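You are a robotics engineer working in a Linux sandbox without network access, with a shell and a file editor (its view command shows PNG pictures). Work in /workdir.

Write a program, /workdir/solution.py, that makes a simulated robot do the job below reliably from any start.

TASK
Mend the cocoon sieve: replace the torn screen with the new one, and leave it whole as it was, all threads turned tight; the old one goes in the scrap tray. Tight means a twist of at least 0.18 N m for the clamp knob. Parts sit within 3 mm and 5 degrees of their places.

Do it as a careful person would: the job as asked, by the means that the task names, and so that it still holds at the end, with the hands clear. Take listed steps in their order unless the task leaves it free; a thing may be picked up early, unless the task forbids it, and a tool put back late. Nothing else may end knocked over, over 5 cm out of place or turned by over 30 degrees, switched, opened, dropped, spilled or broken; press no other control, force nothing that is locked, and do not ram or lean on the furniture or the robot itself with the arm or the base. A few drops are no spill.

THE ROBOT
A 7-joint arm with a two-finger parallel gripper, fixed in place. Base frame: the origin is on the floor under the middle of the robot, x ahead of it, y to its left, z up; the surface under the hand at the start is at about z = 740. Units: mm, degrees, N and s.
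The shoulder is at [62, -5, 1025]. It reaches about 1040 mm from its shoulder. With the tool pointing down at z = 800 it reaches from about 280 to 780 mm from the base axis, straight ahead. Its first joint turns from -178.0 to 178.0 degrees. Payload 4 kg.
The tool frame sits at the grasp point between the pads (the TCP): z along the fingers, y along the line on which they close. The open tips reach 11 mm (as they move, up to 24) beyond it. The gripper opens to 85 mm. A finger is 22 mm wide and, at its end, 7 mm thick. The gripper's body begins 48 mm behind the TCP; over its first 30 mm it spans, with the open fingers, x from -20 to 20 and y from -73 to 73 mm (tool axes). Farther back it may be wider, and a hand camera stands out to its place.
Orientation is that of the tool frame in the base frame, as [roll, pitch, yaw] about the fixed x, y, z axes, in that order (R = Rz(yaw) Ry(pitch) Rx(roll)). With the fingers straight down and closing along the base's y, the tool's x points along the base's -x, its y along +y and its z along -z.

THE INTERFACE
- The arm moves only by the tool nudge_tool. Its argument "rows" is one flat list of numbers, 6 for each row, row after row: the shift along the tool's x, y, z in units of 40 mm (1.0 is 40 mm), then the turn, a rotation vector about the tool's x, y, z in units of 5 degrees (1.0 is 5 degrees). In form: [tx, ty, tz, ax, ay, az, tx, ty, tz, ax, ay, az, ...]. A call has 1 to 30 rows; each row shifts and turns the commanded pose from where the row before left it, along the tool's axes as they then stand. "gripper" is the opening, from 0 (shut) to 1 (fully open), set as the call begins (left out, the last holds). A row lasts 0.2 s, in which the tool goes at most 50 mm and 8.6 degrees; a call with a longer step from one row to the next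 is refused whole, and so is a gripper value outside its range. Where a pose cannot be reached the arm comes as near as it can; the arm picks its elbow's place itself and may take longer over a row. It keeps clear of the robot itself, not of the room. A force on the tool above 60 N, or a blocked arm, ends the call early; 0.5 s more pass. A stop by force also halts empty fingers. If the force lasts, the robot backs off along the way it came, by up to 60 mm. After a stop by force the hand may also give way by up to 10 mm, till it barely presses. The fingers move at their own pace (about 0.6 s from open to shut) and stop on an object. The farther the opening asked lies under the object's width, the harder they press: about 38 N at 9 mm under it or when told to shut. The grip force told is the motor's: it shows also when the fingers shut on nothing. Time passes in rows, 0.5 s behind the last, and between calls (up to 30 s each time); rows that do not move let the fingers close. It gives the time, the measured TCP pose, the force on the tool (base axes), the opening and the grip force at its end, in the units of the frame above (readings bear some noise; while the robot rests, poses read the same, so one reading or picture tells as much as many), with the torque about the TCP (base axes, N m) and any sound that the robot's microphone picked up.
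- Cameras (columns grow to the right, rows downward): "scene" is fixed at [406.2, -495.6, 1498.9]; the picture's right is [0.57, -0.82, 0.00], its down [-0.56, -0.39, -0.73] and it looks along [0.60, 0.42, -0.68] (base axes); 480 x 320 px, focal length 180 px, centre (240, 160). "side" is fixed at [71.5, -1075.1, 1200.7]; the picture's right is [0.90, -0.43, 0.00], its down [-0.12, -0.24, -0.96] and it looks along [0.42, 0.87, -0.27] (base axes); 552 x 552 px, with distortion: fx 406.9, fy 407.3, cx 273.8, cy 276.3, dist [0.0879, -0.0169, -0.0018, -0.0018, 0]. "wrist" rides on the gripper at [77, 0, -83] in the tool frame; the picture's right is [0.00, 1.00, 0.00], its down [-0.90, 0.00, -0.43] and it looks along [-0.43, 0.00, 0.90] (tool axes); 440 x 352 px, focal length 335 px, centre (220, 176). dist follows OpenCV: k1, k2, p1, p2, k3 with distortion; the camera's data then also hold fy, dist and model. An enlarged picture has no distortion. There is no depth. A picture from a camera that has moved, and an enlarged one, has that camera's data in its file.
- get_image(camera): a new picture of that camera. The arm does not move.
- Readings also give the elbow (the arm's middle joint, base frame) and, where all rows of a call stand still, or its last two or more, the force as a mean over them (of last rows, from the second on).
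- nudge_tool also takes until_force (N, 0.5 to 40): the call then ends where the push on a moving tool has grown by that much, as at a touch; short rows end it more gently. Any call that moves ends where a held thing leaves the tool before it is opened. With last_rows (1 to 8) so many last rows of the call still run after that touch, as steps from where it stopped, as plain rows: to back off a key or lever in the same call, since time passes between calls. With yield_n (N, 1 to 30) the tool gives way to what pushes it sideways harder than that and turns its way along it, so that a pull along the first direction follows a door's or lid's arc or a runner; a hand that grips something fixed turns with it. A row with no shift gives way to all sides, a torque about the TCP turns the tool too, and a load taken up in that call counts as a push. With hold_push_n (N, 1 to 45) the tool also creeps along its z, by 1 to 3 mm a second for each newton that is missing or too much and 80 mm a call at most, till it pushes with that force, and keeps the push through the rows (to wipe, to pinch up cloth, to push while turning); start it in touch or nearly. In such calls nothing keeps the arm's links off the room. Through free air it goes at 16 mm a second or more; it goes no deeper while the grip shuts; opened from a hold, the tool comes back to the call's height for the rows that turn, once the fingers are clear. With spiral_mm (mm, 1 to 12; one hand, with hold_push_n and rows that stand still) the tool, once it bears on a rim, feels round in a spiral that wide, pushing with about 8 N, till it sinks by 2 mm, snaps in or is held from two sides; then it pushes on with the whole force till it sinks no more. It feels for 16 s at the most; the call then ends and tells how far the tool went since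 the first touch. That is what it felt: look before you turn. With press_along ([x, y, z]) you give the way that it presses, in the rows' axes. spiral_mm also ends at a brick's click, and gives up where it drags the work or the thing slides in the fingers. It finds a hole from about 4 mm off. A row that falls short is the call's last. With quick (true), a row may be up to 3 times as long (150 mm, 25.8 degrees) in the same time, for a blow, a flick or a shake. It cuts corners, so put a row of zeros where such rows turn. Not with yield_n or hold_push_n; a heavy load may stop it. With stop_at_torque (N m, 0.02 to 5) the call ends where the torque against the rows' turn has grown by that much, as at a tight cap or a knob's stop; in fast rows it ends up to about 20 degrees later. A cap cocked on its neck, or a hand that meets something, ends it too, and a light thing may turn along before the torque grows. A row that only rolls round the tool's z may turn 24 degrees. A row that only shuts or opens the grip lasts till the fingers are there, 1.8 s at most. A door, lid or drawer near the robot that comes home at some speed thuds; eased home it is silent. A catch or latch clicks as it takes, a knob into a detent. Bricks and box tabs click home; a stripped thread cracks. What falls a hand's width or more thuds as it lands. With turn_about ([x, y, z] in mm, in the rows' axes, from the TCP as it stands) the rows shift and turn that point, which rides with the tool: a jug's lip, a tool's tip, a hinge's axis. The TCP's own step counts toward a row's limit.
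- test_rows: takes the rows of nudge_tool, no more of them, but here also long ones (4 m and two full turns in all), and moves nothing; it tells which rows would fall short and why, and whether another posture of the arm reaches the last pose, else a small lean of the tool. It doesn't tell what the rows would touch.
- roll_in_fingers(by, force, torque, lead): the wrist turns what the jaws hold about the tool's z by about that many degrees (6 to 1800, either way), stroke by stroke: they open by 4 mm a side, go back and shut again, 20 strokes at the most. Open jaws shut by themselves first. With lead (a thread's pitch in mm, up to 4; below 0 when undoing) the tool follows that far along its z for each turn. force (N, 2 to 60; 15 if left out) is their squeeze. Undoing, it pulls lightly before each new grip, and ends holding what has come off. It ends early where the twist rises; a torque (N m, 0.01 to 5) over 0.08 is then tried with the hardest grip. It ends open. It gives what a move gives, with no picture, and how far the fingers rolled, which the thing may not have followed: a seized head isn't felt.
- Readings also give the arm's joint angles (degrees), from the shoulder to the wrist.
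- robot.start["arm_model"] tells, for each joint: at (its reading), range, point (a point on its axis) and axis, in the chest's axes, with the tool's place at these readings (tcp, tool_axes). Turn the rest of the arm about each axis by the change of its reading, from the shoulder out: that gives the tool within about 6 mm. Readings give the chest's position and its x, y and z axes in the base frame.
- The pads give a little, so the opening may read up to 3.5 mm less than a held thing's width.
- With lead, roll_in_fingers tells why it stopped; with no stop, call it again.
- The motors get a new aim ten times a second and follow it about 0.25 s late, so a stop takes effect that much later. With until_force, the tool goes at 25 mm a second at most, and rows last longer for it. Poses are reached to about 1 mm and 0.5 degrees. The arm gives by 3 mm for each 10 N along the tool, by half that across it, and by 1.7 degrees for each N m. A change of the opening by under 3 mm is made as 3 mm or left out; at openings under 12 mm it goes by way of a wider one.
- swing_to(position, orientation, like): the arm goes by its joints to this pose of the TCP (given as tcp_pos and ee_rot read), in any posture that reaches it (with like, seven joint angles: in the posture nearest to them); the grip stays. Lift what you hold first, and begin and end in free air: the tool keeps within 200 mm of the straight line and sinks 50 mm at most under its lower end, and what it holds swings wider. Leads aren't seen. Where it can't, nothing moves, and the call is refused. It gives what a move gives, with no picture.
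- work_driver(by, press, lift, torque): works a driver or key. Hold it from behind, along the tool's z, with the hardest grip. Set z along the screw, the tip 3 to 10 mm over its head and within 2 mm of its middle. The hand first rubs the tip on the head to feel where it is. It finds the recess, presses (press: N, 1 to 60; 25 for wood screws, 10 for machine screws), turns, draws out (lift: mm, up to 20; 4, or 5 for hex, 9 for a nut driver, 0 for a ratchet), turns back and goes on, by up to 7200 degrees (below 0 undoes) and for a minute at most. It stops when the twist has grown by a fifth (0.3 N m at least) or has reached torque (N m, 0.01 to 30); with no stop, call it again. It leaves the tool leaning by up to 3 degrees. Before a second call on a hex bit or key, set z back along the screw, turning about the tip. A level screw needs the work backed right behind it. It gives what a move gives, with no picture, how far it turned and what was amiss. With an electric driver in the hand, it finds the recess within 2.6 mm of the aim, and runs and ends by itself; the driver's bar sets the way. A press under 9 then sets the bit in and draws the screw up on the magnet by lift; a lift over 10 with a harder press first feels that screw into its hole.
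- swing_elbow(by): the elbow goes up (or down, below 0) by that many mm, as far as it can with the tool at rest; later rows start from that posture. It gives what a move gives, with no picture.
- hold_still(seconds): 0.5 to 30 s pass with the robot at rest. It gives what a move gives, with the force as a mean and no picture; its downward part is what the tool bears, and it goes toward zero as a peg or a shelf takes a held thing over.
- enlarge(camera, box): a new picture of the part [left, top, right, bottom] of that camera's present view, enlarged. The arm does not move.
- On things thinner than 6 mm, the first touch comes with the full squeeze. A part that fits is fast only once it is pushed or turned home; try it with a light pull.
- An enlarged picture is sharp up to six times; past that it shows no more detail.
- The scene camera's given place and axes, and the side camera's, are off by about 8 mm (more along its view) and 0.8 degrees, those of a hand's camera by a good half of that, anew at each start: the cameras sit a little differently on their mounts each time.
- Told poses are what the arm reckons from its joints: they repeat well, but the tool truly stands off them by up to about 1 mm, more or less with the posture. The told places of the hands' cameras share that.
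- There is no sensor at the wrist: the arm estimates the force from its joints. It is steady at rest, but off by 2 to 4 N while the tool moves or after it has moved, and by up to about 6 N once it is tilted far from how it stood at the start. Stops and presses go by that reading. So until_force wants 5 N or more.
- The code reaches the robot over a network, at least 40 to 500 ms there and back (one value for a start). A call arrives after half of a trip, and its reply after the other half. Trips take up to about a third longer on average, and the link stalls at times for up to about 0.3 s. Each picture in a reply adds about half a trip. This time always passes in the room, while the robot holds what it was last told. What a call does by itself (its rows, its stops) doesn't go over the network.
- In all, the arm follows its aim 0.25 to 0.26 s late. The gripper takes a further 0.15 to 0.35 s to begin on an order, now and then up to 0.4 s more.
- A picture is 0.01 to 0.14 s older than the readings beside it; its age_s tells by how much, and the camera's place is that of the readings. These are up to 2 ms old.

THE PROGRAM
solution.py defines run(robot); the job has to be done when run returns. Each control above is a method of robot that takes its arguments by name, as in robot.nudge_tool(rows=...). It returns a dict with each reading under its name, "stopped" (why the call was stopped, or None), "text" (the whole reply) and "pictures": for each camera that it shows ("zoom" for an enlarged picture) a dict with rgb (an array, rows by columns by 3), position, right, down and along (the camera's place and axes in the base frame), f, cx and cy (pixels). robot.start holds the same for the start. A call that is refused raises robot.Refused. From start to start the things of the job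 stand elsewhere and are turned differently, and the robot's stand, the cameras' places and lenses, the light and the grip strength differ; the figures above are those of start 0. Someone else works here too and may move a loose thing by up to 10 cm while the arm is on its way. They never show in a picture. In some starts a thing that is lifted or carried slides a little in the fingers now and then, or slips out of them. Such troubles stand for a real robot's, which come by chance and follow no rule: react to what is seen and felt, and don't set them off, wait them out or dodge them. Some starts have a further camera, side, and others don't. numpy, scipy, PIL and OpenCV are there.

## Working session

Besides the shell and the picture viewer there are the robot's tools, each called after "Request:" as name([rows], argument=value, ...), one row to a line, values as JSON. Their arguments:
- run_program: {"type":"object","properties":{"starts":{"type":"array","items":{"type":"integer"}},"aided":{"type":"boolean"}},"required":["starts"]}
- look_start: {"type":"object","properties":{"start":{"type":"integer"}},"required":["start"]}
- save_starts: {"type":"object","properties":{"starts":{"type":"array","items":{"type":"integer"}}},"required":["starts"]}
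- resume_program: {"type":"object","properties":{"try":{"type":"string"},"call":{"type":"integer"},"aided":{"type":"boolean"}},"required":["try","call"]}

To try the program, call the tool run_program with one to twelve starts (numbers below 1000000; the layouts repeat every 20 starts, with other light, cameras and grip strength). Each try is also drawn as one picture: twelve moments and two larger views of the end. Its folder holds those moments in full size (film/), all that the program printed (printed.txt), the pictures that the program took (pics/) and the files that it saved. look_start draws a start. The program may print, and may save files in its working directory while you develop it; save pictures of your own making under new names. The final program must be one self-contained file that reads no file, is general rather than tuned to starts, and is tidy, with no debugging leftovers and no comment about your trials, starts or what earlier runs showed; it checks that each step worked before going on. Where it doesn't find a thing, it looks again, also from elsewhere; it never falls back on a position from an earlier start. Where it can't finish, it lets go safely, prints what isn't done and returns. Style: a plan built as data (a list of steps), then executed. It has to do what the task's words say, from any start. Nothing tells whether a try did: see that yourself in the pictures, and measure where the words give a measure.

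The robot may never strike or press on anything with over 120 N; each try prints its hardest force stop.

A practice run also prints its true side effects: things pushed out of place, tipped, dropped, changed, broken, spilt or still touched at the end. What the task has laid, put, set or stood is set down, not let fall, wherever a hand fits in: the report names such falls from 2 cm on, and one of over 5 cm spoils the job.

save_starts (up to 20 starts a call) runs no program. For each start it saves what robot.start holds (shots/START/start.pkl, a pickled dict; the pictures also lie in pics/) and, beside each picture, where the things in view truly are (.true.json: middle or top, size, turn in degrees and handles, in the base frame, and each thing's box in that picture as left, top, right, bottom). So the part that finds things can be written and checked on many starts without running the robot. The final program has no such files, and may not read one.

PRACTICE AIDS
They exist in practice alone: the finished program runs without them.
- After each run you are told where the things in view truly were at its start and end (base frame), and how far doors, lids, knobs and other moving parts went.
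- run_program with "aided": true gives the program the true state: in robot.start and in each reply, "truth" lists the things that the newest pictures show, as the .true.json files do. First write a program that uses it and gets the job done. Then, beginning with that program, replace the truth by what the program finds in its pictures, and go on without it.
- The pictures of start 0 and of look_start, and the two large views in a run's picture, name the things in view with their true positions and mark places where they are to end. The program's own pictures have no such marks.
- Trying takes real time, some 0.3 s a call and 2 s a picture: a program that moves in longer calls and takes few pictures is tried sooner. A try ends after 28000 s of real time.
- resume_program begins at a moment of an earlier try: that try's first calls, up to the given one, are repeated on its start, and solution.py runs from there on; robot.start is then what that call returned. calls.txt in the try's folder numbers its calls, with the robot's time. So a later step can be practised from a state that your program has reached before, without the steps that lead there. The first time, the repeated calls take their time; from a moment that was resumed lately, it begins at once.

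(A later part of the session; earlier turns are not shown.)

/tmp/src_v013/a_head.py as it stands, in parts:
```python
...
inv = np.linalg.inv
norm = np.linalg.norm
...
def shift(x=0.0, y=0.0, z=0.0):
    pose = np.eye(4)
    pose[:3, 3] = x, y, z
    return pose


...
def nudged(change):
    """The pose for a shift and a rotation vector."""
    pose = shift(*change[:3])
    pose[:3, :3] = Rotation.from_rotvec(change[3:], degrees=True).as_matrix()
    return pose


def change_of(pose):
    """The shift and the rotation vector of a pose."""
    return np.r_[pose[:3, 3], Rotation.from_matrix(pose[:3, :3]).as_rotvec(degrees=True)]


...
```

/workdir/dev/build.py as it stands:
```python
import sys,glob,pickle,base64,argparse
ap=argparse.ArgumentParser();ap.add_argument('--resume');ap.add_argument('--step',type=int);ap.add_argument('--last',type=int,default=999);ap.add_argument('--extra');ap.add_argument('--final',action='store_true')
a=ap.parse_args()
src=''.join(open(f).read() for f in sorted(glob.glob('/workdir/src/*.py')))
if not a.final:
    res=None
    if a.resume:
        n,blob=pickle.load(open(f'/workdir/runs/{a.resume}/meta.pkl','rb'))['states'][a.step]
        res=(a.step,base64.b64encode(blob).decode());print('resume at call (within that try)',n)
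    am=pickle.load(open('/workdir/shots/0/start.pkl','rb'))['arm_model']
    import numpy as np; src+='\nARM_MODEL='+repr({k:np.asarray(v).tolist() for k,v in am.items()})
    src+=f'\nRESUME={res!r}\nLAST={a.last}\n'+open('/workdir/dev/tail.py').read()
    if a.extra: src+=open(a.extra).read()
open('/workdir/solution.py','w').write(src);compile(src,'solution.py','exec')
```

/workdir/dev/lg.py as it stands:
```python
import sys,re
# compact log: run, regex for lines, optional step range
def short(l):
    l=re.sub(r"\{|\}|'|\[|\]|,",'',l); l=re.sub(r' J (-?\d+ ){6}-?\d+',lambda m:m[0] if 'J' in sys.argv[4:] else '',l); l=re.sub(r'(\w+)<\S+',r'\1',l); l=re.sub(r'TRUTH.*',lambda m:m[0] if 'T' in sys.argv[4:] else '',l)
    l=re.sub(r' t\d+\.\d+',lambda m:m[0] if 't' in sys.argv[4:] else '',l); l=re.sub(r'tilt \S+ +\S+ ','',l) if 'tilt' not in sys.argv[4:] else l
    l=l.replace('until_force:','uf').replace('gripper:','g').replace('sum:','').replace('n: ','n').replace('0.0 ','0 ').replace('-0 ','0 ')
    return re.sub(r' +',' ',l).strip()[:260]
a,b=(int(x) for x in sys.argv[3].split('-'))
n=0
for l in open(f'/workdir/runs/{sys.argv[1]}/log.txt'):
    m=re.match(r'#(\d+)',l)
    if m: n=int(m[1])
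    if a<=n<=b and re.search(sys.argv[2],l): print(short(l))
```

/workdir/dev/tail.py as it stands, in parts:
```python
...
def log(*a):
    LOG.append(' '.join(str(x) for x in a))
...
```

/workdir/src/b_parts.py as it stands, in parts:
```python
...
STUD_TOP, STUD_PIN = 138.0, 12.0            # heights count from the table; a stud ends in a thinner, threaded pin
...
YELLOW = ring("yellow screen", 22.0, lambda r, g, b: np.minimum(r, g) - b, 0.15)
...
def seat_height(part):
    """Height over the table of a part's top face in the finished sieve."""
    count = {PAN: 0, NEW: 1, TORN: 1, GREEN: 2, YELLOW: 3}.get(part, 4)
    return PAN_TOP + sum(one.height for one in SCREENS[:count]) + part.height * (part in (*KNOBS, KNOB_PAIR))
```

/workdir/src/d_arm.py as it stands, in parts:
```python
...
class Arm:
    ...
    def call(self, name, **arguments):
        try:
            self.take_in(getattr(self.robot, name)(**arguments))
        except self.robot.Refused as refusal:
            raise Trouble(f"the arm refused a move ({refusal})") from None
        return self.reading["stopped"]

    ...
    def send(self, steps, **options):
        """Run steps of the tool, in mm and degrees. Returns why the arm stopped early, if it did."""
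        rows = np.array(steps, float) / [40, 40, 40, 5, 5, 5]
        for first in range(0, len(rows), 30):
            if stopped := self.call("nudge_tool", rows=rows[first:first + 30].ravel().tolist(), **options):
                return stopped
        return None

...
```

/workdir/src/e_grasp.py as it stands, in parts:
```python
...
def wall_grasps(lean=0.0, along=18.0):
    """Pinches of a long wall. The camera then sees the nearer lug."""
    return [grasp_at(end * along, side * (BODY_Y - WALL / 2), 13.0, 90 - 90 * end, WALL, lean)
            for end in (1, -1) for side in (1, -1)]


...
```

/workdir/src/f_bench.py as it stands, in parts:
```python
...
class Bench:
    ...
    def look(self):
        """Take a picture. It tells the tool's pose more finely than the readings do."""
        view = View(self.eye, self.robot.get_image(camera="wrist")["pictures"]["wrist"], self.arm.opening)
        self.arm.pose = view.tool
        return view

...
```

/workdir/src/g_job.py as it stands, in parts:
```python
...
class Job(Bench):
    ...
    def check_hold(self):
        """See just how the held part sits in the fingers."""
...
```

Request:
run_program(starts=[71,73,76,62,64,75,79,68], aided=true)

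```text
start 71: the program ran to its end; ended at 267 s after 166 calls; force stops 0; side effects: none; picture: runs/019_start71/film.png
truly, at the start (base frame, mm): sieve pan middle [690.0, -298.0, 809.0], turned 177.0 degrees; new screen middle [846.0, -588.0, 751.0], turned -98.0 degrees; green screen middle [690.0, -298.0, 817.0], turned 177.0 degrees; yellow screen middle [690.0, -298.0, 839.0], turned 177.0 degrees; clamp frame middle [690.0, -298.0, 858.0], turned 177.0 degrees; clamp knob middle [783.0, -303.0, 873.0], turned 177.0 degrees; clamp knob middle [597.0, -292.0, 873.0], turned 177.0 degrees; torn screen middle [690.0, -298.0, 795.0], turned 177.0 degrees; scrap tray top [740.0, -1.0, 744.0], turned -111.0 degrees
truly, at the end (base frame, mm): sieve pan middle [690.0, -298.0, 809.0], turned 177.0 degrees; new screen middle [846.0, -588.0, 751.0], turned -98.0 degrees; green screen middle [690.0, -298.0, 817.0], turned 177.0 degrees; yellow screen middle [690.0, -298.0, 839.0], turned 177.0 degrees; clamp frame middle [690.0, -298.0, 858.0], turned 177.0 degrees; clamp knob middle [783.0, -303.0, 873.0], turned 177.0 degrees; clamp knob middle [597.0, -292.0, 873.0], turned 177.0 degrees; torn screen middle [690.0, -298.0, 795.0], turned 177.0 degrees; scrap tray top [740.0, -1.0, 744.0], turned -111.0 degrees
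Trouble: the clamp frame is out of reach.
Trouble: the clamp frame is out of reach.
Trouble: the clamp frame is out of reach.
Trouble: the clamp frame is out of reach.
FAILED Trouble('gave up at step 3')

start 73: the program ran to its end; ended at 1479 s after 348 calls; force stops 0; side effects: none; picture: runs/019_start73/film.png
truly, at the start (base frame, mm): sieve pan middle [339.0, 55.0, 809.0], turned -139.0 degrees; new screen middle [699.0, -376.0, 751.0], turned -93.0 degrees; green screen middle [339.0, 55.0, 817.0], turned -139.0 degrees; yellow screen middle [339.0, 55.0, 839.0], turned -139.0 degrees; clamp frame middle [339.0, 55.0, 858.0], turned -139.0 degrees; clamp knob middle [410.0, 116.0, 873.0], turned -139.0 degrees; clamp knob middle [269.0, -5.0, 873.0], turned -139.0 degrees; torn screen middle [339.0, 55.0, 795.0], turned -139.0 degrees; scrap tray top [614.0, -7.0, 744.0], turned -82.0 degrees; scrap tray middle [614.0, -7.0, 757.0], turned -82.0 degrees
truly, at the end (base frame, mm): sieve pan middle [337.0, 56.0, 809.0], turned -140.0 degrees; new screen middle [336.0, 55.0, 795.0], turned -140.0 degrees; green screen middle [336.0, 55.0, 817.0], turned -140.0 degrees; yellow screen middle [336.0, 55.0, 839.0], turned -140.0 degrees; clamp frame middle [336.0, 55.0, 858.0], turned -140.0 degrees; clamp knob middle [408.0, 116.0, 873.0], turned 47.0 degrees; clamp knob middle [265.0, -3.0, 873.0], turned -81.0 degrees; torn screen middle [614.0, -8.0, 755.0], turned 98.0 degrees; scrap tray top [614.0, -7.0, 744.0], turned -82.0 degrees
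Trouble: the yellow screen sticks on the studs.
DONE

start 76: the program ran to its end; ended at 1071 s after 316 calls; force stops 0; side effects: none; picture: runs/019_start76/film.png
truly, at the start (base frame, mm): sieve pan middle [664.0, -136.0, 809.0], turned 166.0 degrees; new screen middle [757.0, -390.0, 751.0], turned -83.0 degrees; green screen middle [664.0, -136.0, 817.0], turned 166.0 degrees; yellow screen middle [664.0, -136.0, 839.0], turned 166.0 degrees; clamp frame middle [664.0, -136.0, 858.0], turned 166.0 degrees; clamp knob middle [754.0, -158.0, 873.0], turned 166.0 degrees; clamp knob middle [574.0, -114.0, 873.0], turned 166.0 degrees; torn screen middle [664.0, -136.0, 795.0], turned 166.0 degrees; scrap tray top [712.0, 170.0, 744.0], turned -103.0 degrees
truly, at the end (base frame, mm): sieve pan middle [620.0, -126.0, 809.0], turned 166.0 degrees; new screen middle [621.0, -127.0, 795.0], turned 166.0 degrees; green screen middle [619.0, -361.0, 751.0], turned -134.0 degrees; yellow screen middle [414.0, -264.0, 751.0], turned -179.0 degrees; clamp frame middle [462.0, 72.0, 748.0], turned 166.0 degrees; clamp knob middle [450.0, -48.0, 747.0], turned -41.0 degrees; clamp knob middle [426.0, -132.0, 747.0], turned 130.0 degrees; torn screen middle [712.0, 169.0, 755.0], turned -103.0 degrees; scrap tray top [712.0, 170.0, 744.0], turned -103.0 degrees
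Trouble: the fingers missed the new screen.
Trouble: the green screen sticks on the studs.
Trouble: the arm fell short of its goal.
Trouble: the arm fell short of its goal.
Trouble: the green screen sticks on the studs.
FAILED Trouble('gave up at step 12')

start 62: the program ran to its end; ended at 1170 s after 343 calls; force stops 0; side effects: none; picture: runs/019_start62/film.png
truly, at the start (base frame, mm): sieve pan middle [543.0, -275.0, 809.0], turned -164.0 degrees; new screen middle [745.0, -567.0, 751.0], turned -98.0 degrees; green screen middle [543.0, -275.0, 817.0], turned -164.0 degrees; yellow screen middle [543.0, -275.0, 839.0], turned -164.0 degrees; clamp frame middle [543.0, -275.0, 858.0], turned -164.0 degrees; clamp knob middle [632.0, -249.0, 873.0], turned -164.0 degrees; clamp knob middle [453.0, -300.0, 873.0], turned -164.0 degrees; torn screen middle [543.0, -275.0, 795.0], turned -164.0 degrees; scrap tray top [653.0, 71.0, 744.0], turned -108.0 degrees; scrap tray middle [653.0, 71.0, 757.0], turned -108.0 degrees
truly, at the end (base frame, mm): sieve pan middle [543.0, -275.0, 809.0], turned -164.0 degrees; new screen middle [543.0, -276.0, 795.0], turned -164.0 degrees; green screen middle [543.0, -276.0, 817.0], turned -164.0 degrees; yellow screen middle [377.0, 0.0, 751.0], turned -165.0 degrees; clamp frame middle [414.0, -143.0, 748.0], turned -164.0 degrees; clamp knob middle [666.0, -132.0, 747.0], turned -5.0 degrees; clamp knob middle [438.0, -444.0, 747.0], turned 98.0 degrees; torn screen middle [654.0, 69.0, 755.0], turned -107.0 degrees; scrap tray top [653.0, 71.0, 744.0], turned -108.0 degrees
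Trouble: the yellow screen sticks on the studs.
Trouble: the yellow screen sticks on the studs.
Trouble: the yellow screen sticks on the studs.
Trouble: the yellow screen sticks on the studs.
FAILED Trouble('gave up at step 13')

start 64: the program ran to its end; ended at 1487 s after 351 calls; force stops 0; side effects: none; picture: runs/019_start64/film.png
truly, at the start (base frame, mm): sieve pan middle [552.0, 131.0, 809.0], turned 170.0 degrees; new screen middle [739.0, -338.0, 751.0], turned -103.0 degrees; green screen middle [552.0, 131.0, 817.0], turned 170.0 degrees; yellow screen middle [552.0, 131.0, 839.0], turned 170.0 degrees; clamp frame middle [552.0, 131.0, 858.0], turned 170.0 degrees; clamp knob middle [644.0, 116.0, 873.0], turned 170.0 degrees; clamp knob middle [461.0, 147.0, 873.0], turned 170.0 degrees; torn screen middle [552.0, 131.0, 795.0], turned 170.0 degrees; scrap tray top [782.0, 130.0, 744.0], turned -90.0 degrees
truly, at the end (base frame, mm): sieve pan middle [553.0, 133.0, 809.0], turned 171.0 degrees; new screen middle [553.0, 133.0, 795.0], turned 171.0 degrees; green screen middle [553.0, 132.0, 817.0], turned 171.0 degrees; yellow screen middle [554.0, 132.0, 839.0], turned 171.0 degrees; clamp frame middle [553.0, 132.0, 858.0], turned 171.0 degrees; clamp knob middle [645.0, 118.0, 873.0], turned -95.0 degrees; clamp knob middle [461.0, 147.0, 873.0], turned 123.0 degrees; torn screen middle [782.0, 128.0, 755.0], turned -90.0 degrees; scrap tray top [782.0, 130.0, 744.0], turned -90.0 degrees; scrap tray middle [782.0, 130.0, 757.0], turned -90.0 degrees
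Trouble: the clamp frame sticks on the studs.
Trouble: the first clamp knob has slid in the fingers.
DONE

start 75: the program ran to its end; ended at 1450 s after 348 calls; force stops 0; side effects: none; picture: runs/019_start75/film.png
truly, at the start (base frame, mm): sieve pan middle [646.0, -199.0, 809.0], turned 173.0 degrees; new screen middle [728.0, -447.0, 751.0], turned -94.0 degrees; green screen middle [646.0, -199.0, 817.0], turned 173.0 degrees; yellow screen middle [646.0, -199.0, 839.0], turned 173.0 degrees; clamp frame middle [646.0, -199.0, 858.0], turned 173.0 degrees; clamp knob middle [738.0, -210.0, 873.0], turned 173.0 degrees; clamp knob middle [553.0, -188.0, 873.0], turned 173.0 degrees; torn screen middle [646.0, -199.0, 795.0], turned 173.0 degrees; scrap tray top [697.0, 100.0, 744.0], turned -91.0 degrees
truly, at the end (base frame, mm): sieve pan middle [644.0, -198.0, 809.0], turned 172.0 degrees; new screen middle [644.0, -197.0, 795.0], turned 172.0 degrees; green screen middle [645.0, -198.0, 817.0], turned 172.0 degrees; yellow screen middle [644.0, -199.0, 839.0], turned 172.0 degrees; clamp frame middle [644.0, -198.0, 858.0], turned 172.0 degrees; clamp knob middle [736.0, -212.0, 873.0], turned 99.0 degrees; clamp knob middle [552.0, -185.0, 873.0], turned -145.0 degrees; torn screen middle [697.0, 101.0, 755.0], turned -92.0 degrees; scrap tray top [697.0, 100.0, 744.0], turned -91.0 degrees; scrap tray middle [697.0, 100.0, 757.0], turned -91.0 degrees; aerator leaflet middle [939.0, 35.0, 873.0], turned -90.0 degrees
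Trouble: the fingers missed the new screen.
DONE

start 79: the program ran to its end; ended at 1661 s after 504 calls; force stops 0; side effects: sv nut1 on the floor; picture: runs/019_start79/film.png
truly, at the start (base frame, mm): sieve pan middle [442.0, -45.0, 809.0], turned -134.0 degrees; new screen middle [791.0, -476.0, 751.0], turned -94.0 degrees; green screen middle [442.0, -45.0, 817.0], turned -134.0 degrees; yellow screen middle [442.0, -45.0, 839.0], turned -134.0 degrees; clamp frame middle [442.0, -45.0, 858.0], turned -134.0 degrees; clamp knob middle [506.0, 22.0, 873.0], turned -134.0 degrees; clamp knob middle [378.0, -113.0, 873.0], turned -134.0 degrees; torn screen middle [442.0, -45.0, 795.0], turned -134.0 degrees; scrap tray top [718.0, 50.0, 744.0], turned -98.0 degrees
truly, at the end (base frame, mm): sieve pan middle [450.0, -53.0, 809.0], turned -143.0 degrees; new screen middle [449.0, -54.0, 795.0], turned -143.0 degrees; green screen middle [451.0, -53.0, 817.0], turned -143.0 degrees; yellow screen middle [451.0, -53.0, 840.0], turned -143.0 degrees; clamp frame middle [449.0, -53.0, 859.0], turned -143.0 degrees; clamp knob middle [524.0, 3.0, 873.0], turned -144.0 degrees; clamp knob middle [442.0, -443.0, 7.0], turned -123.0 degrees; torn screen middle [718.0, 48.0, 755.0], turned -98.0 degrees; scrap tray top [718.0, 50.0, 744.0], turned -98.0 degrees
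Trouble: the yellow screen sticks on the studs.
Trouble: the yellow screen sticks on the studs.
Trouble: the clamp frame has slid in the fingers.
Trouble: the second clamp knob is not where it should be.
Trouble: not found: sieve.
Trouble: not found: sieve.
Trouble: not found: sieve.
FAILED Trouble('gave up at step 16')

start 68: the program ran to its end; ended at 1646 s after 421 calls; force stops 0; side effects: none; picture: runs/019_start68/film.png
truly, at the start (base frame, mm): sieve pan middle [495.0, -49.0, 809.0], turned 167.0 degrees; new screen middle [741.0, -483.0, 751.0], turned -90.0 degrees; green screen middle [495.0, -49.0, 817.0], turned 167.0 degrees; yellow screen middle [495.0, -49.0, 839.0], turned 167.0 degrees; clamp frame middle [495.0, -49.0, 858.0], turned 167.0 degrees; clamp knob middle [586.0, -70.0, 873.0], turned 167.0 degrees; clamp knob middle [404.0, -28.0, 873.0], turned 167.0 degrees; torn screen middle [495.0, -49.0, 795.0], turned 167.0 degrees; scrap tray top [745.0, -84.0, 744.0], turned -102.0 degrees
truly, at the end (base frame, mm): sieve pan middle [497.0, -50.0, 809.0], turned 167.0 degrees; new screen middle [496.0, -50.0, 795.0], turned 167.0 degrees; green screen middle [496.0, -50.0, 817.0], turned 168.0 degrees; yellow screen middle [496.0, -50.0, 839.0], turned 167.0 degrees; clamp frame middle [496.0, -49.0, 858.0], turned 168.0 degrees; clamp knob middle [587.0, -70.0, 873.0], turned -176.0 degrees; clamp knob middle [406.0, -30.0, 873.0], turned -58.0 degrees; torn screen middle [743.0, -86.0, 755.0], turned -102.0 degrees; scrap tray top [745.0, -84.0, 744.0], turned -102.0 degrees; scrap tray middle [745.0, -84.0, 757.0], turned -102.0 degrees
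Trouble: the yellow screen sticks on the studs.
Trouble: the yellow screen sticks on the studs.
Trouble: the yellow screen sticks on the studs.
DONE
```

```bash
cd /workdir; cat > dev/jam.py <<'E'
import glob,re,sys
seat={'new':66,'green':88,'yellow':110,'clamp':126};H={'new':22,'green':22,'yellow':22,'clamp':16}
for run in sorted(glob.glob(f'/workdir/runs/{sys.argv[1]}*')):
    L=open(run+'/log.txt').read().split('\n'); out=[]
    for i,l in enumerate(L):
        m=re.search(r'fit (\w+) (screen|frame)',l)
        if m: name=m[1]
        if 'slip_on<' in l and "'until_force': 8" in l:
            e=re.search(r'err \[ *(\S+) +(\S+) +([-\d.]+)',L[i+1]); tips=138+H[name]-seat[name]
            F=re.search(r'F \[(.*?)\]',L[i-2])[1].replace(' ','')
            out.append(f"{name[0]}:ok" if float(e[3])<4 else f"{name[0]}:JAM#{L[i].split()[0][1:]}@{tips-float(e[3])+1.5:.0f}(F{F})")
    print(run[-11:],' '.join(out))
E
python3 dev/jam.py 019; python3 dev/lg.py 019_start62 'slip_on|slid|err' 195-208 | cut -c1-170
```

```text
019_start62 n:ok g:ok y:JAM#208@17(F-0.6,3.2,5.3) y:JAM#250@14(F-2.0,3.5,4.7) y:JAM#292@12(F-1.5,4.3,9.7) y:JAM#334@25(F-0.2,3.3,3.4)
019_start64 n:ok g:ok y:ok c:JAM#216@17(F-3.9,2.7,2.6) c:ok
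019_start68 n:ok g:ok y:JAM#212@25(F0.6,3.3,4.6) y:JAM#253@24(F2.1,2.4,2.3) y:JAM#295@22(F0.9,4.8,3.0) y:ok c:ok
019_start71 
019_start73 n:ok g:ok y:JAM#199@21(F-2.1,4.7,5.6) y:ok c:ok
019_start75 n:ok g:ok y:ok c:ok
019_start76 n:ok g:JAM#222@17(F-2.2,3.3,6.1) g:JAM#306@18(F0.1,4.2,0.0)
019_start79 n:ok g:ok y:JAM#207@16(F-0.7,3.7,4.8) y:JAM#249@16(F-0.7,5.5,3.9) y:ok c:ok
check_hold slid -0.16 0.2 -0.08 -0. -0.01 0.05
#203 travel n5 -4.4 -124.7 16.2 0.2 -0.3 -0.2 546.7 -221.8 930.3 -180 0.2 15.8 F -0.5 -0.5 0 M 0.17 -0.08 -0.19 w 8.1
err -0.42 1. 1.18 -0.05 0.18 0.31
#204 pic47 look
check_hold slid -0.31 0.22 -0.56 -0.01 -0.02 -0.07
#205 slip_on uf 15 n30 -0.6 -0.3 20.4 0 0.2 0.2 546.4 -221.9 909.4 180 0.2 15.7 F -0.4 -1.2 0.6 M 0.28 -0.04 -0.19 w 8.1
#206 slip_on uf 15 n30 0.2 -0.2 11.1 0 0 0 546.4 -221.7 898.1 180 0.1 15.7 F 0.4 -0.9 0 M 0.4 0.08 0.03 w 8.1
#207 slip_on uf 15 n28 0.5 2.2 3.5 0 0 0 547.8 -222.0 897.2 179.9 -0.2 15.7 F -0.6 3.2 5.3 M 0.25 -0.13 -0.01 w 8.1
err 0.65 2.07 1.86 -0.04 -0.24 0.09
#208 slip_on uf 8 n10 -0.9 0.5 37.1 0.1 -0.2 0.1 547.2 -221.7 894.6 179.8 0.5 15.7 F -0.4 2.2 2.9 M 0.34 0.39 -0.06 w 8.1 STOP stopped in row 4: the force on the tool cha
err 0.05 1.07 34.51 -0.33 0.4 0.09
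```

```bash
cd /workdir; cat > dev/offs.py <<'E'
import glob,re,sys,numpy as np
for run in sorted(glob.glob(f'/workdir/runs/{sys.argv[1]}*')):
    L=open(run+'/log.txt').read().split('\n'); out=[]; ref=None
    for i,l in enumerate(L):
        if 'look<locate<put_on' in l:
            m=re.search(r'fit (\w+) \w+ \[ *(\S+) +(\S+) +\S+ *\] yaw (\S+)',L[i+2]); x,y,a=map(float,m.groups()[1:]); a=np.radians((a+90)%180-90)
            s=np.array([[x+93*np.cos(a),y+93*np.sin(a)],[x-93*np.cos(a),y-93*np.sin(a)]])
            if ref is None: ref=s
            d=(s-ref)@np.array([[np.cos(a),-np.sin(a)],[np.sin(a),np.cos(a)]])
            out.append(f'{m[1][0]}({d[:,0].mean():.1f};{d[0,1]:.1f},{d[1,1]:.1f})')
        if 'sticks' in l: out[-1]+='JAM'
    print(run[-11:],' '.join(out))
E
python3 dev/offs.py 019; python3 dev/offs.py 017; cat > dev/x6.py <<'E'

def experiment(job, first):
    a = job.arm; part = YELLOW
    m = MET
    job.held, job.in_hand, job.pan = part, np.array(m['in_hand']), np.array(m['pan'])
    job.grasp = wall_grasps()[0]
    job.check_hold()
    tips = STUD_TOP + part.height - seat_height(part)
    tool = job.seat(part) @ inv(job.in_hand); cmd = a.pose
    def move(goal, **k):
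        nonlocal cmd
        n = int(np.ceil(norm((goal - cmd)[:3, 3]) / 3)); st = np.round(change_of(inv(cmd) @ goal) / n, 1)
        a.send([st] * n, **k); cmd = cmd @ np.linalg.matrix_power(nudged(st), n)
    move(shift(0, 0, tips + 2) @ tool); move(shift(0, 0, tips - 8) @ tool)
    for dx, dy in [(0, 0), (0, 1), (0, -1), (1, 0), (-1, 0), (0, 2), (0, -2), (2, 0), (-2, 0), (1, 1), (1, -1), (-1, 1), (-1, -1), (0, 3), (0, -3)]:
        t = tool @ shift(dx, dy)
        move(shift(0, 0, tips - 8) @ t); a.call('hold_still', seconds=0.5); f0 = np.r_[a.reading['force'], a.reading['moment']]
        move(shift(0, 0, tips - 15.5) @ t); a.call('hold_still', seconds=0.5); f1 = np.r_[a.reading['force'], a.reading['moment']]
        e = change_of(inv(shift(0, 0, tips - 15.5) @ tool) @ job.look().tool)
        R = np.kron(np.eye(2), tool[:3, :3].T)
        log('X', dx, dy, 'before', R @ f0, 'after', R @ f1, 'pose', e)
        move(shift(0, 0, tips - 8) @ t)
E
python3 - <<'E'
import pickle,numpy as np
m=[x for x in pickle.load(open('/workdir/runs/019_start62/meta.pkl','rb'))['meta'] if x['n']==204][0]
open('/workdir/dev/met.py','w').write('\nMET='+repr({k:np.asarray(m[k]).tolist() for k in('in_hand','pan')})+'\n')
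print(np.round(m['in_hand'],2))
E
cat dev/met.py dev/x6.py > /tmp/x.py; python3 dev/build.py --extra /tmp/x.py --resume 019_start62 --step 13
```

```text
019_start62 s(0.0;0.0,0.0) n(0.1;-1.1,-1.1) g(-0.2;-1.3,-1.3)JAM g(0.0;-1.4,-1.3)JAM g(-0.3;-1.5,-1.4)JAM g(-0.3;-1.5,-1.4)JAM
019_start64 s(0.0;0.0,0.0) n(0.3;-0.5,0.4) g(0.9;-1.3,-0.2) y(1.3;-1.5,-1.1)JAM y(1.4;-1.6,-0.9)
019_start68 s(0.0;0.0,0.0) n(-0.0;-0.7,0.2) g(-0.6;-1.1,-0.7)JAM g(-1.0;-0.9,-0.5)JAM g(-0.6;-1.4,-0.8)JAM g(-0.3;-0.7,-0.3) y(-0.9;-1.0,-0.9)
019_start71 
019_start73 s(0.0;0.0,0.0) n(0.0;-0.3,-1.1) g(0.2;-0.9,-1.2)JAM g(-0.1;-1.1,-1.1) y(0.1;-0.9,-0.8)
019_start75 s(0.0;0.0,0.0) n(0.3;-0.2,0.1) g(0.4;-0.8,-0.7) y(0.2;-1.7,-1.6)
019_start76 s(0.0;0.0,0.0) n(1.0;-0.9,-0.7)JAM n(1.2;-1.2,-1.0) n(1.3;-0.8,-0.5)JAM
019_start79 s(0.0;0.0,0.0) n(-0.8;-0.6,-0.5) g(-0.9;-0.9,-0.9)JAM g(-1.1;-1.0,-1.1)JAM g(-1.2;-1.0,-1.2) y(-1.0;-1.0,-1.0) y(-1.1;-0.7,-0.7)
017_start61 s(0.0;0.0,0.0) n(-0.4;0.6,0.0)JAM n(-0.4;0.7,0.0) g(-0.5;0.7,0.2) y(-0.9;0.6,0.1)
017_start62 s(0.0;0.0,0.0) n(-0.2;0.2,-0.0) g(-0.6;0.4,0.4) y(-0.4;0.2,0.1)
017_start67 s(0.0;0.0,0.0) n(0.4;0.4,0.6) g(0.9;0.6,0.6) y(1.3;0.5,0.6)
017_start71 s(0.0;0.0,0.0) n(-0.1;0.6,0.6)JAM n(-0.2;0.3,0.4)JAM n(-0.3;0.4,0.5)JAM
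017_start73 s(0.0;0.0,0.0) n(0.2;0.3,0.4) g(-0.1;0.5,0.6) y(-0.2;0.4,0.6)JAM y(-0.7;0.3,0.4)
017_start76 s(0.0;0.0,0.0) n(0.1;0.6,0.4) g(-0.8;0.6,0.9) y(-0.3;0.2,0.4)
[[  1.    -0.    -0.   -18.16]
 [ -0.    -1.    -0.    50.8 ]
 [ -0.     0.    -1.    10.92]
 [  0.     0.     0.     1.  ]]
resume at call (within that try) 193
```

Request:
resume_program(try="019_start62", call=204, aided=true)

```text
start 62: the program ran to its end; ended at 935 s after 93 calls; force stops 0; side effects: sv coarse is still touched; picture: runs/020_start62/film.png
truly, at the start (base frame, mm): sieve pan middle [543.0, -275.0, 809.0], turned -164.0 degrees; new screen middle [745.0, -567.0, 751.0], turned -98.0 degrees; green screen middle [543.0, -275.0, 817.0], turned -164.0 degrees; yellow screen middle [543.0, -275.0, 839.0], turned -164.0 degrees; clamp frame middle [543.0, -275.0, 858.0], turned -164.0 degrees; clamp knob middle [632.0, -249.0, 873.0], turned -164.0 degrees; clamp knob middle [453.0, -300.0, 873.0], turned -164.0 degrees; torn screen middle [543.0, -275.0, 795.0], turned -164.0 degrees; scrap tray top [653.0, 71.0, 744.0], turned -108.0 degrees; scrap tray middle [653.0, 71.0, 757.0], turned -108.0 degrees
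truly, at the end (base frame, mm): sieve pan middle [543.0, -275.0, 809.0], turned -164.0 degrees; new screen middle [543.0, -276.0, 795.0], turned -164.0 degrees; green screen middle [543.0, -276.0, 817.0], turned -164.0 degrees; yellow screen middle [542.0, -274.0, 880.0], turned -164.0 degrees; clamp frame middle [414.0, -143.0, 748.0], turned -164.0 degrees; clamp knob middle [666.0, -132.0, 747.0], turned -5.0 degrees; clamp knob middle [438.0, -444.0, 747.0], turned 98.0 degrees; torn screen middle [654.0, 69.0, 755.0], turned -107.0 degrees; scrap tray top [653.0, 71.0, 744.0], turned -108.0 degrees; scrap tray middle [653.0, 71.0, 757.0], turned -108.0 degrees; aerator leaflet middle [939.0, -15.0, 873.0], turned -90.0 degrees
```

```bash
cd /workdir && grep ^X runs/020_start62/log.txt; wc -l src/*.py; cat dev/x6.py dev/met.py
```

```text
X 0 0 before [-1.09 -1.66 -0.6   0.2   0.13 -0.04] after [ 0.5  -1.42 -4.5  -0.26 -0.41  0.06] pose [ 0.59 -0.34 -1.13 -0.18  0.36 -0.01]
X 0 1 before [-1.11 -1.97  1.5   0.35 -0.05  0.08] after [-2.59 -4.46 -3.6   0.16  0.24  0.15] pose [ 0.52 -0.06 -1.31  0.02  0.29  0.03]
X 0 -1 before [-0.28  0.65  0.1   0.18  0.12 -0.  ] after [-0.2   0.36 -1.    0.22  0.02 -0.08] pose [ 0.72 -0.83  0.47  0.07  0.06 -0.03]
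X 1 0 before [-0.56  0.15  0.3   0.24  0.08  0.12] after [-3.76 -1.05 -4.5   0.1   0.21  0.06] pose [ 0.86 -0.27 -1.33 -0.19  0.28  0.03]
X -1 0 before [0.11 0.34 0.4  0.09 0.07 0.08] after [ 0.33 -1.57 -3.4   0.08  0.26  0.18] pose [-0.97 -0.15 -1.13 -0.13  0.28  0.03]
X 0 2 before [-0.77 -2.81 -0.4   0.09 -0.17 -0.01] after [-1.6  -4.29 -5.4   0.14 -0.1  -0.04] pose [ 0.63 -0.14 -1.53  0.05  0.28  0.01]
X 0 -2 before [ 0.36  0.93  0.2   0.22 -0.02  0.01] after [ 0.2   0.78  0.1   0.13 -0.02  0.06] pose [ 0.2  -2.07  0.15  0.06  0.04  0.03]
X 2 0 before [-2.87 -1.63  0.8  -0.06 -0.03 -0.03] after [-3.24 -0.29 -2.3  -0.05  0.14  0.08] pose [ 1.2  -0.39 -1.35 -0.08  0.12  0.12]
X -2 0 before [ 0.6   1.21  1.4   0.29 -0.08  0.05] after [ 1.56  0.75 -2.8   0.14 -0.09  0.04] pose [-0.95 -0.51 -0.32 -0.12 -0.31 -0.07]
X 1 1 before [-0.93 -1.51  0.2   0.36  0.25  0.26] after [-0.75 -1.77 -2.5   0.46  0.16  0.09] pose [ 0.93  0.12 -1.38  0.05  0.17 -0.01]
X 1 -1 before [-2.12  2.    0.    0.2   0.02  0.21] after [ 0.66  0.6  -4.5   0.09 -0.52 -0.02] pose [ 0.89 -0.69 -1.13 -0.22  0.2   0.01]
X -1 1 before [ 1.85 -1.77  0.3   0.32 -0.26 -0.04] after [ 0.89 -3.18 -1.4   0.12  0.24  0.1 ] pose [-0.9  -0.17 -1.22  0.02  0.21  0.  ]
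X -1 -1 before [ 0.44 -0.08  0.9  -0.01 -0.09  0.24] after [-0.26  0.55 -0.2   0.12  0.    0.01] pose [-0.45 -1.08  0.39  0.09  0.07 -0.03]
X 0 3 before [-1.04 -3.72 -0.3   0.2   0.    0.07] after [-0.89 -4.61 -4.1   0.1   0.04  0.06] pose [ 0.81 -0.09 -1.41  0.15  0.22 -0.  ]
X 0 -3 before [-0.17  3.59  0.5   0.28 -0.13 -0.01] after [-1.56  3.72 -2.8   0.15 -0.02  0.04] pose [ 0.61 -2.42 -0.9  -0.32  0.23  0.03]
   69 src/a_head.py
   93 src/b_parts.py
  208 src/c_eye.py
  142 src/d_arm.py
   53 src/e_grasp.py
  235 src/f_bench.py
  351 src/g_job.py
 1151 total

def experiment(job, first):
    a = job.arm; part = YELLOW
    m = MET
    job.held, job.in_hand, job.pan = part, np.array(m['in_hand']), np.array(m['pan'])
    job.grasp = wall_grasps()[0]
    job.check_hold()
    tips = STUD_TOP + part.height - seat_height(part)
    tool = job.seat(part) @ inv(job.in_hand); cmd = a.pose
    def move(goal, **k):
        nonlocal cmd
        n = int(np.ceil(norm((goal - cmd)[:3, 3]) / 3)); st = np.round(change_of(inv(cmd) @ goal) / n, 1)
        a.send([st] * n, **k); cmd = cmd @ np.linalg.matrix_power(nudged(st), n)
    move(shift(0, 0, tips + 2) @ tool); move(shift(0, 0, tips - 8) @ tool)
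    for dx, dy in [(0, 0), (0, 1), (0, -1), (1, 0), (-1, 0), (0, 2), (0, -2), (2, 0), (-2, 0), (1, 1), (1, -1), (-1, 1), (-1, -1), (0, 3), (0, -3)]:
        t = tool @ shift(dx, dy)
        move(shift(0, 0, tips - 8) @ t); a.call('hold_still', seconds=0.5); f0 = np.r_[a.reading['force'], a.reading['moment']]
        move(shift(0, 0, tips - 15.5) @ t); a.call('hold_still', seconds=0.5); f1 = np.r_[a.reading['force'], a.reading['moment']]
        e = change_of(inv(shift(0, 0, tips - 15.5) @ tool) @ job.look().tool)
        R = np.kron(np.eye(2), tool[:3, :3].T)
        log('X', dx, dy, 'before', R @ f0, 'after', R @ f1, 'pose', e)
        move(shift(0, 0, tips - 8) @ t)

MET={'in_hand': [[0.9999995823171395, -0.0009035723874786726, -0.00013755903139404458, -18.160156111697347], [-0.0009035779049895696, -0.999999590971269, -4.005326936225698e-05, 50.80386601469007], [-0.00013752278410022456, 4.017754793409223e-05, -0.9999999897366243, 10.919686172089769], [0.0, 0.0, 0.0, 1.0]], 'pan': [[0.963449854029157, -0.2678887432707768, 0.0, 543.1789899011084], [0.2678887432707768, 0.963449854029157, 0.0, -276.60478110337675], [0.0, 0.0, 1.0, 740.2], [0.0, 0.0, 0.0, 1.0]]}
```

```bash
cd /workdir && cat src/a_head.py src/b_parts.py src/d_arm.py
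```

```text
"""Mend the cocoon sieve: swap its torn screen for the new one and clamp it up again.

Lengths are in mm and angles in degrees. Poses are 4 x 4 matrices in the base frame.
A part's own frame sits in the middle of its top face, with x along its length.
"""
from contextlib import suppress
from dataclasses import dataclass
from functools import cache
from typing import Callable

import cv2
import numpy as np
from scipy.optimize import least_squares
from scipy.spatial.transform import Rotation

inv = np.linalg.inv
norm = np.linalg.norm


class Trouble(Exception):
    """A step did not work."""


# ---------------------------------------------------------------- geometry

def shift(x=0.0, y=0.0, z=0.0):
    pose = np.eye(4)
    pose[:3, 3] = x, y, z
    return pose


def turn(axis, angle):
    pose = np.eye(4)
    pose[:3, :3] = Rotation.from_euler(axis, angle, degrees=True).as_matrix()
    return pose


def flat(x, y, z, yaw):
    return shift(x, y, z) @ turn("z", yaw)


def nudged(change):
    """The pose for a shift and a rotation vector."""
    pose = shift(*change[:3])
    pose[:3, :3] = Rotation.from_rotvec(change[3:], degrees=True).as_matrix()
    return pose


def change_of(pose):
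    """The shift and the rotation vector of a pose."""
    return np.r_[pose[:3, 3], Rotation.from_matrix(pose[:3, :3]).as_rotvec(degrees=True)]


def carry(pose, points):
    return np.asarray(points, float) @ pose[:3, :3].T + pose[:3, 3]


def yaw_of(pose):
    return np.degrees(np.arctan2(pose[1, 0], pose[0, 0]))


def wrap(angle, period=360.0):
    return (angle + period / 2) % period - period / 2


def grid(*axes):
    return np.stack(np.meshgrid(*axes, indexing="ij"), -1)


# ---------------------------------------------------------------- the parts

TABLE = 740.0
BODY_X, BODY_Y, WALL = 80.0, 55.0, 8.0      # half length, half width and wall of a screen
LUG_X, LUG_Y = 104.0, 14.0
STUD_X, HOLE_R = 93.0, 3.75
STUD_TOP, STUD_PIN = 138.0, 12.0            # heights count from the table; a stud ends in a thinner, threaded pin
PAN_TOP, PAN_WALL, PLATE_X, PLATE_Y = 44.0, 4.0, 107.0, 59.0
KNOB_R, KNOB_RIM = 14.0, 9.0                # radius and thickness of a knob's knurled disc
TRAY_X, TRAY_Y, TRAY_FLOOR = 135.0, 85.0, 4.0


def line(start, end, spacing=3.0):
    """Rows of x, y and the normal to the right of the way along a straight edge."""
    start, way = np.array(start, float), np.subtract(end, start)
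    length = norm(way)
    along = np.linspace(1.5, length - 1.5, max(2, int(length / spacing)))[:, None]
    return np.c_[start + along * way / length, np.tile([way[1], -way[0]] / length, (len(along), 1))]


def circle(x, radius, count, outward=1.0):
    angle = np.linspace(0, 2 * np.pi, count, endpoint=False)
    ray = np.c_[np.cos(angle), np.sin(angle)]
    return np.c_[radius * ray + [x, 0], outward * ray]


def both_ends(*edges):
    half = np.vstack(edges)
    return np.vstack([half, -half])


def box_edges(x, y, corner):
    return both_ends(line((x, corner - y), (x, y - corner)), line((x - corner, y), (corner - x, y)))


def inner_edges(wall):
    x, y = BODY_X - wall, BODY_Y - wall
    return both_ends(line((-x, y), (x, y)), line((x, y), (x, -y), 2))


def ring_edges(corner=6.0):
    return np.vstack([inner_edges(WALL), both_ends(
        line((BODY_X - corner, BODY_Y), (corner - BODY_X, BODY_Y)),
        line((BODY_X, corner - BODY_Y), (BODY_X, -LUG_Y), 2), line((BODY_X, LUG_Y), (BODY_X, BODY_Y - corner), 2),
        line((BODY_X, -LUG_Y), (LUG_X, -LUG_Y), 2), line((LUG_X, LUG_Y), (BODY_X, LUG_Y), 2),
        line((LUG_X, -LUG_Y), (LUG_X, LUG_Y), 2), circle(STUD_X, HOLE_R, 12, -1.0))])


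@dataclass(frozen=True, eq=False)
class Part:
    name: str
    height: float
    tint: Callable          # how much a colour is the part's own, with the table as (1, 1, 1)
    contrast: float         # the least by which its tint stands out from what is round it
    edges: np.ndarray
    half: tuple
    least_score: float = 0.5    # the share of its outline that has to show in a look over the table


def ring(name, height, tint, contrast):
    return Part(name, height, tint, contrast, ring_edges(), (LUG_X, BODY_Y), 0.4)


def knob(name):
    return Part(name, 15.0, red, 0.2, circle(0, KNOB_R, 48), (KNOB_R, KNOB_R))


def red(r, g, b):
    return r - np.maximum(g, b)


def dark(r, g, b):
    return 1 - np.minimum((r + g + b) / 3, 1.1)


FRAME = ring("clamp frame", 16.0, lambda r, g, b: np.minimum(np.minimum(r, g), b), 0.12)
YELLOW = ring("yellow screen", 22.0, lambda r, g, b: np.minimum(r, g) - b, 0.15)
GREEN = ring("green screen", 22.0, lambda r, g, b: g - np.maximum(r, b), 0.1)
TORN = ring("torn screen", 22.0, lambda r, g, b: b - r, 0.1)
NEW = ring("new screen", 22.0, lambda r, g, b: b - r, 0.15)
KNOBS = knob("first clamp knob"), knob("second clamp knob")
PAN = Part("sieve pan", PAN_TOP, lambda r, g, b: (r + g + b) / 3, 0.25, inner_edges(PAN_WALL), (PLATE_X, PLATE_Y))
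TRAY = Part("scrap tray", 35.0, dark, 0.2, box_edges(TRAY_X, TRAY_Y, 15), (TRAY_X, TRAY_Y))
KNOB_PAIR = Part("sieve", 15.0, red, 0.3, both_ends(circle(STUD_X, KNOB_R, 32)), (PLATE_X, PLATE_Y), 0.56)
SCREENS = TORN, GREEN, YELLOW, FRAME        # as they are stacked, from the pan up


def seat_height(part):
    """Height over the table of a part's top face in the finished sieve."""
    count = {PAN: 0, NEW: 1, TORN: 1, GREEN: 2, YELLOW: 3}.get(part, 4)
    return PAN_TOP + sum(one.height for one in SCREENS[:count]) + part.height * (part in (*KNOBS, KNOB_PAIR))


# ---------------------------------------------------------------- moving

DOWN = turn("x", 180)       # fingers down, with the camera toward the heading


def hand(position, heading, lean=0.0):
    """A pose of the tool. A lean swings the finger tips toward the camera's side."""
    return flat(*position, heading) @ DOWN @ turn("y", lean)


def heading_of(tool):
    return np.degrees(np.arctan2(tool[0, 1], -tool[1, 1]))


class Arm:
    """Moves the tool to poses of the base frame."""

    def __init__(self, robot):
        self.robot = robot
        self.take_in(robot.start)
        model = robot.start["arm_model"]
        base, shoulder, _, elbow, _, wrist, _ = np.array(model["point"])
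        self.shoulder = np.r_[base[:2], shoulder[2]] + robot.start["chest position"]
        upper, lower, bend = norm(elbow - shoulder), norm(wrist - elbow), np.radians(model["range"][3][1])
        self.stretched, self.folded = upper + lower, np.hypot(upper + lower * np.cos(bend), lower * np.sin(bend))
        self.hand_length = norm(model["tcp"] - wrist)

    def take_in(self, reading):
        self.reading, self.opening = reading, reading["width"]
        self.pose = shift(*reading["tcp_pos"]) @ turn("xyz", reading["ee_rot"])

    @property
    def twist(self):
        """How far the upper arm is turned from the posture with the elbow over the shoulder."""
        return abs(self.reading["joint angles"][2])

    def polar(self, point):
        """Distance and bearing of a point from the first joint's axis."""
        x, y = point[:2] - self.shoulder[:2]
        return np.hypot(x, y), np.degrees(np.arctan2(y, x))

    def point(self, distance, bearing, height):
        return carry(flat(*self.shoulder[:2], height, bearing), [distance, 0, 0])

    def wrist_roll(self, tool):
        """The last joint's angle at this pose, with the elbow up."""
        return wrap(heading_of(tool) - self.polar(tool[:3, 3])[1])

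    def leeway(self, tool):
        """How far the wrist can still go out from the shoulder, and in toward it."""
        wrist = carry(tool, [0, 0, -self.hand_length])
        reach = norm(wrist - self.shoulder)
        return self.stretched - reach, min(reach - self.folded, self.polar(wrist)[0] - 130)

    def call(self, name, **arguments):
        try:
            self.take_in(getattr(self.robot, name)(**arguments))
        except self.robot.Refused as refusal:
            raise Trouble(f"the arm refused a move ({refusal})") from None
        return self.reading["stopped"]

    def way(self, goals, step):
        """Poses from here through the goals, round the base and within the range of the wrist."""
        stations = []
        for tool in (self.pose, *goals):
            upright = hand(tool[:3, 3], heading_of(tool))
            stations.append(np.r_[self.polar(tool[:3, 3]), tool[2, 3], self.wrist_roll(tool),
                                  change_of(inv(upright) @ tool)[3:]])
        here, last_joint = stations[0], self.reading["joint angles"][6]
        here[3] = last_joint + wrap(here[3] - last_joint)
        poses = [self.pose]
        for station in stations[1:]:
            change = station - here
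            if abs(wrap(change[3])) < 10:
                change[3] = wrap(change[3])
            length = norm([change[0], np.radians(change[1]) * max(here[0], station[0]), change[2]])
            count = int(max(1, np.ceil(length / step), np.ceil(norm([change[1] + change[3], *change[4:]]) / 8)))
            poses += [hand(self.point(*at[:3]), at[1] + at[3]) @ nudged(np.r_[0, 0, 0, at[4:]])
                      for at in here + np.linspace(0, 1, count + 1)[1:, None] * change]
            here = here + change
        return poses

    def send(self, steps, **options):
        """Run steps of the tool, in mm and degrees. Returns why the arm stopped early, if it did."""
        rows = np.array(steps, float) / [40, 40, 40, 5, 5, 5]
        for first in range(0, len(rows), 30):
            if stopped := self.call("nudge_tool", rows=rows[first:first + 30].ravel().tolist(), **options):
                return stopped
        return None

    def try_go(self, *goals, step=40.0, **options):
        at, *poses = self.way(goals, step)
        steps = []
        for pose in poses:      # the arm takes tenths, so what is rounded off goes into the next step
            steps.append(np.round(change_of(inv(at) @ pose), 1))
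            at = at @ nudged(steps[-1])
        return self.send(steps, **options)

    def go(self, *goals, **options):
        if stopped := self.try_go(*goals, **options):
            raise Trouble(f"the arm was stopped ({stopped})")
        if norm(self.pose[:3, 3] - goals[-1][:3, 3]) > 6:
            raise Trouble("the arm fell short of its goal")

    def feel(self, goal, step=3.0, force=6.0, **options):
        """Go slowly until something is met. Returns how much of the way was left."""
        met = self.try_go(goal, step=step, until_force=force, **options)
        return norm(self.pose[:3, 3] - goal[:3, 3]) if met else 0.0

    def raised(self, tool, height):
        """The pose lifted to this height, and moved in or out if it were beyond reach there."""
        tool = shift(0, 0, max(0.0, height - tool[2, 3])) @ tool
        bearing = self.polar(tool[:3, 3])[1]
        outward = self.point(5, bearing, 0) - self.point(0, bearing, 0)
        for _ in range(60):
            out, back = self.leeway(tool)
            if min(out, back) < 6:
                tool = shift(*np.sign(out - back) * outward) @ tool
        return tool

    def travel(self, goal, height, **options):
        """Go up to this height, across, and down to the goal."""
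        up, over = self.raised(self.pose, height), self.raised(goal, height)
        straight = norm(up - over) < 45 and norm(up[:3, :3] - over[:3, :3]) < 0.1
        needed = [] if straight else [one for one, end in ((up, self.pose), (over, goal)) if norm(one - end) > 3]
        self.go(*needed, goal, **options)

    def straighten(self, height):
        """Rise to this height, with the elbow over the shoulder. A held part keeps its tilt, or the arm would refuse."""
        self.go(self.raised(self.pose, height - 150))
        bearing = float(self.polar(self.pose[:3, 3])[1])
        for orientation, roll in (([180, -17, bearing], 0), (self.reading["ee_rot"], float(self.wrist_roll(self.pose)))):
            with suppress(Trouble):
                self.call("swing_to", position=self.point(430, bearing, height).tolist(),
                          orientation=list(orientation), like=[bearing, 5, 0, 72, 0, 86, roll])
                return

    def grip(self, opening):
        self.send([np.zeros(6)], gripper=opening / 85)
        return self.opening
```

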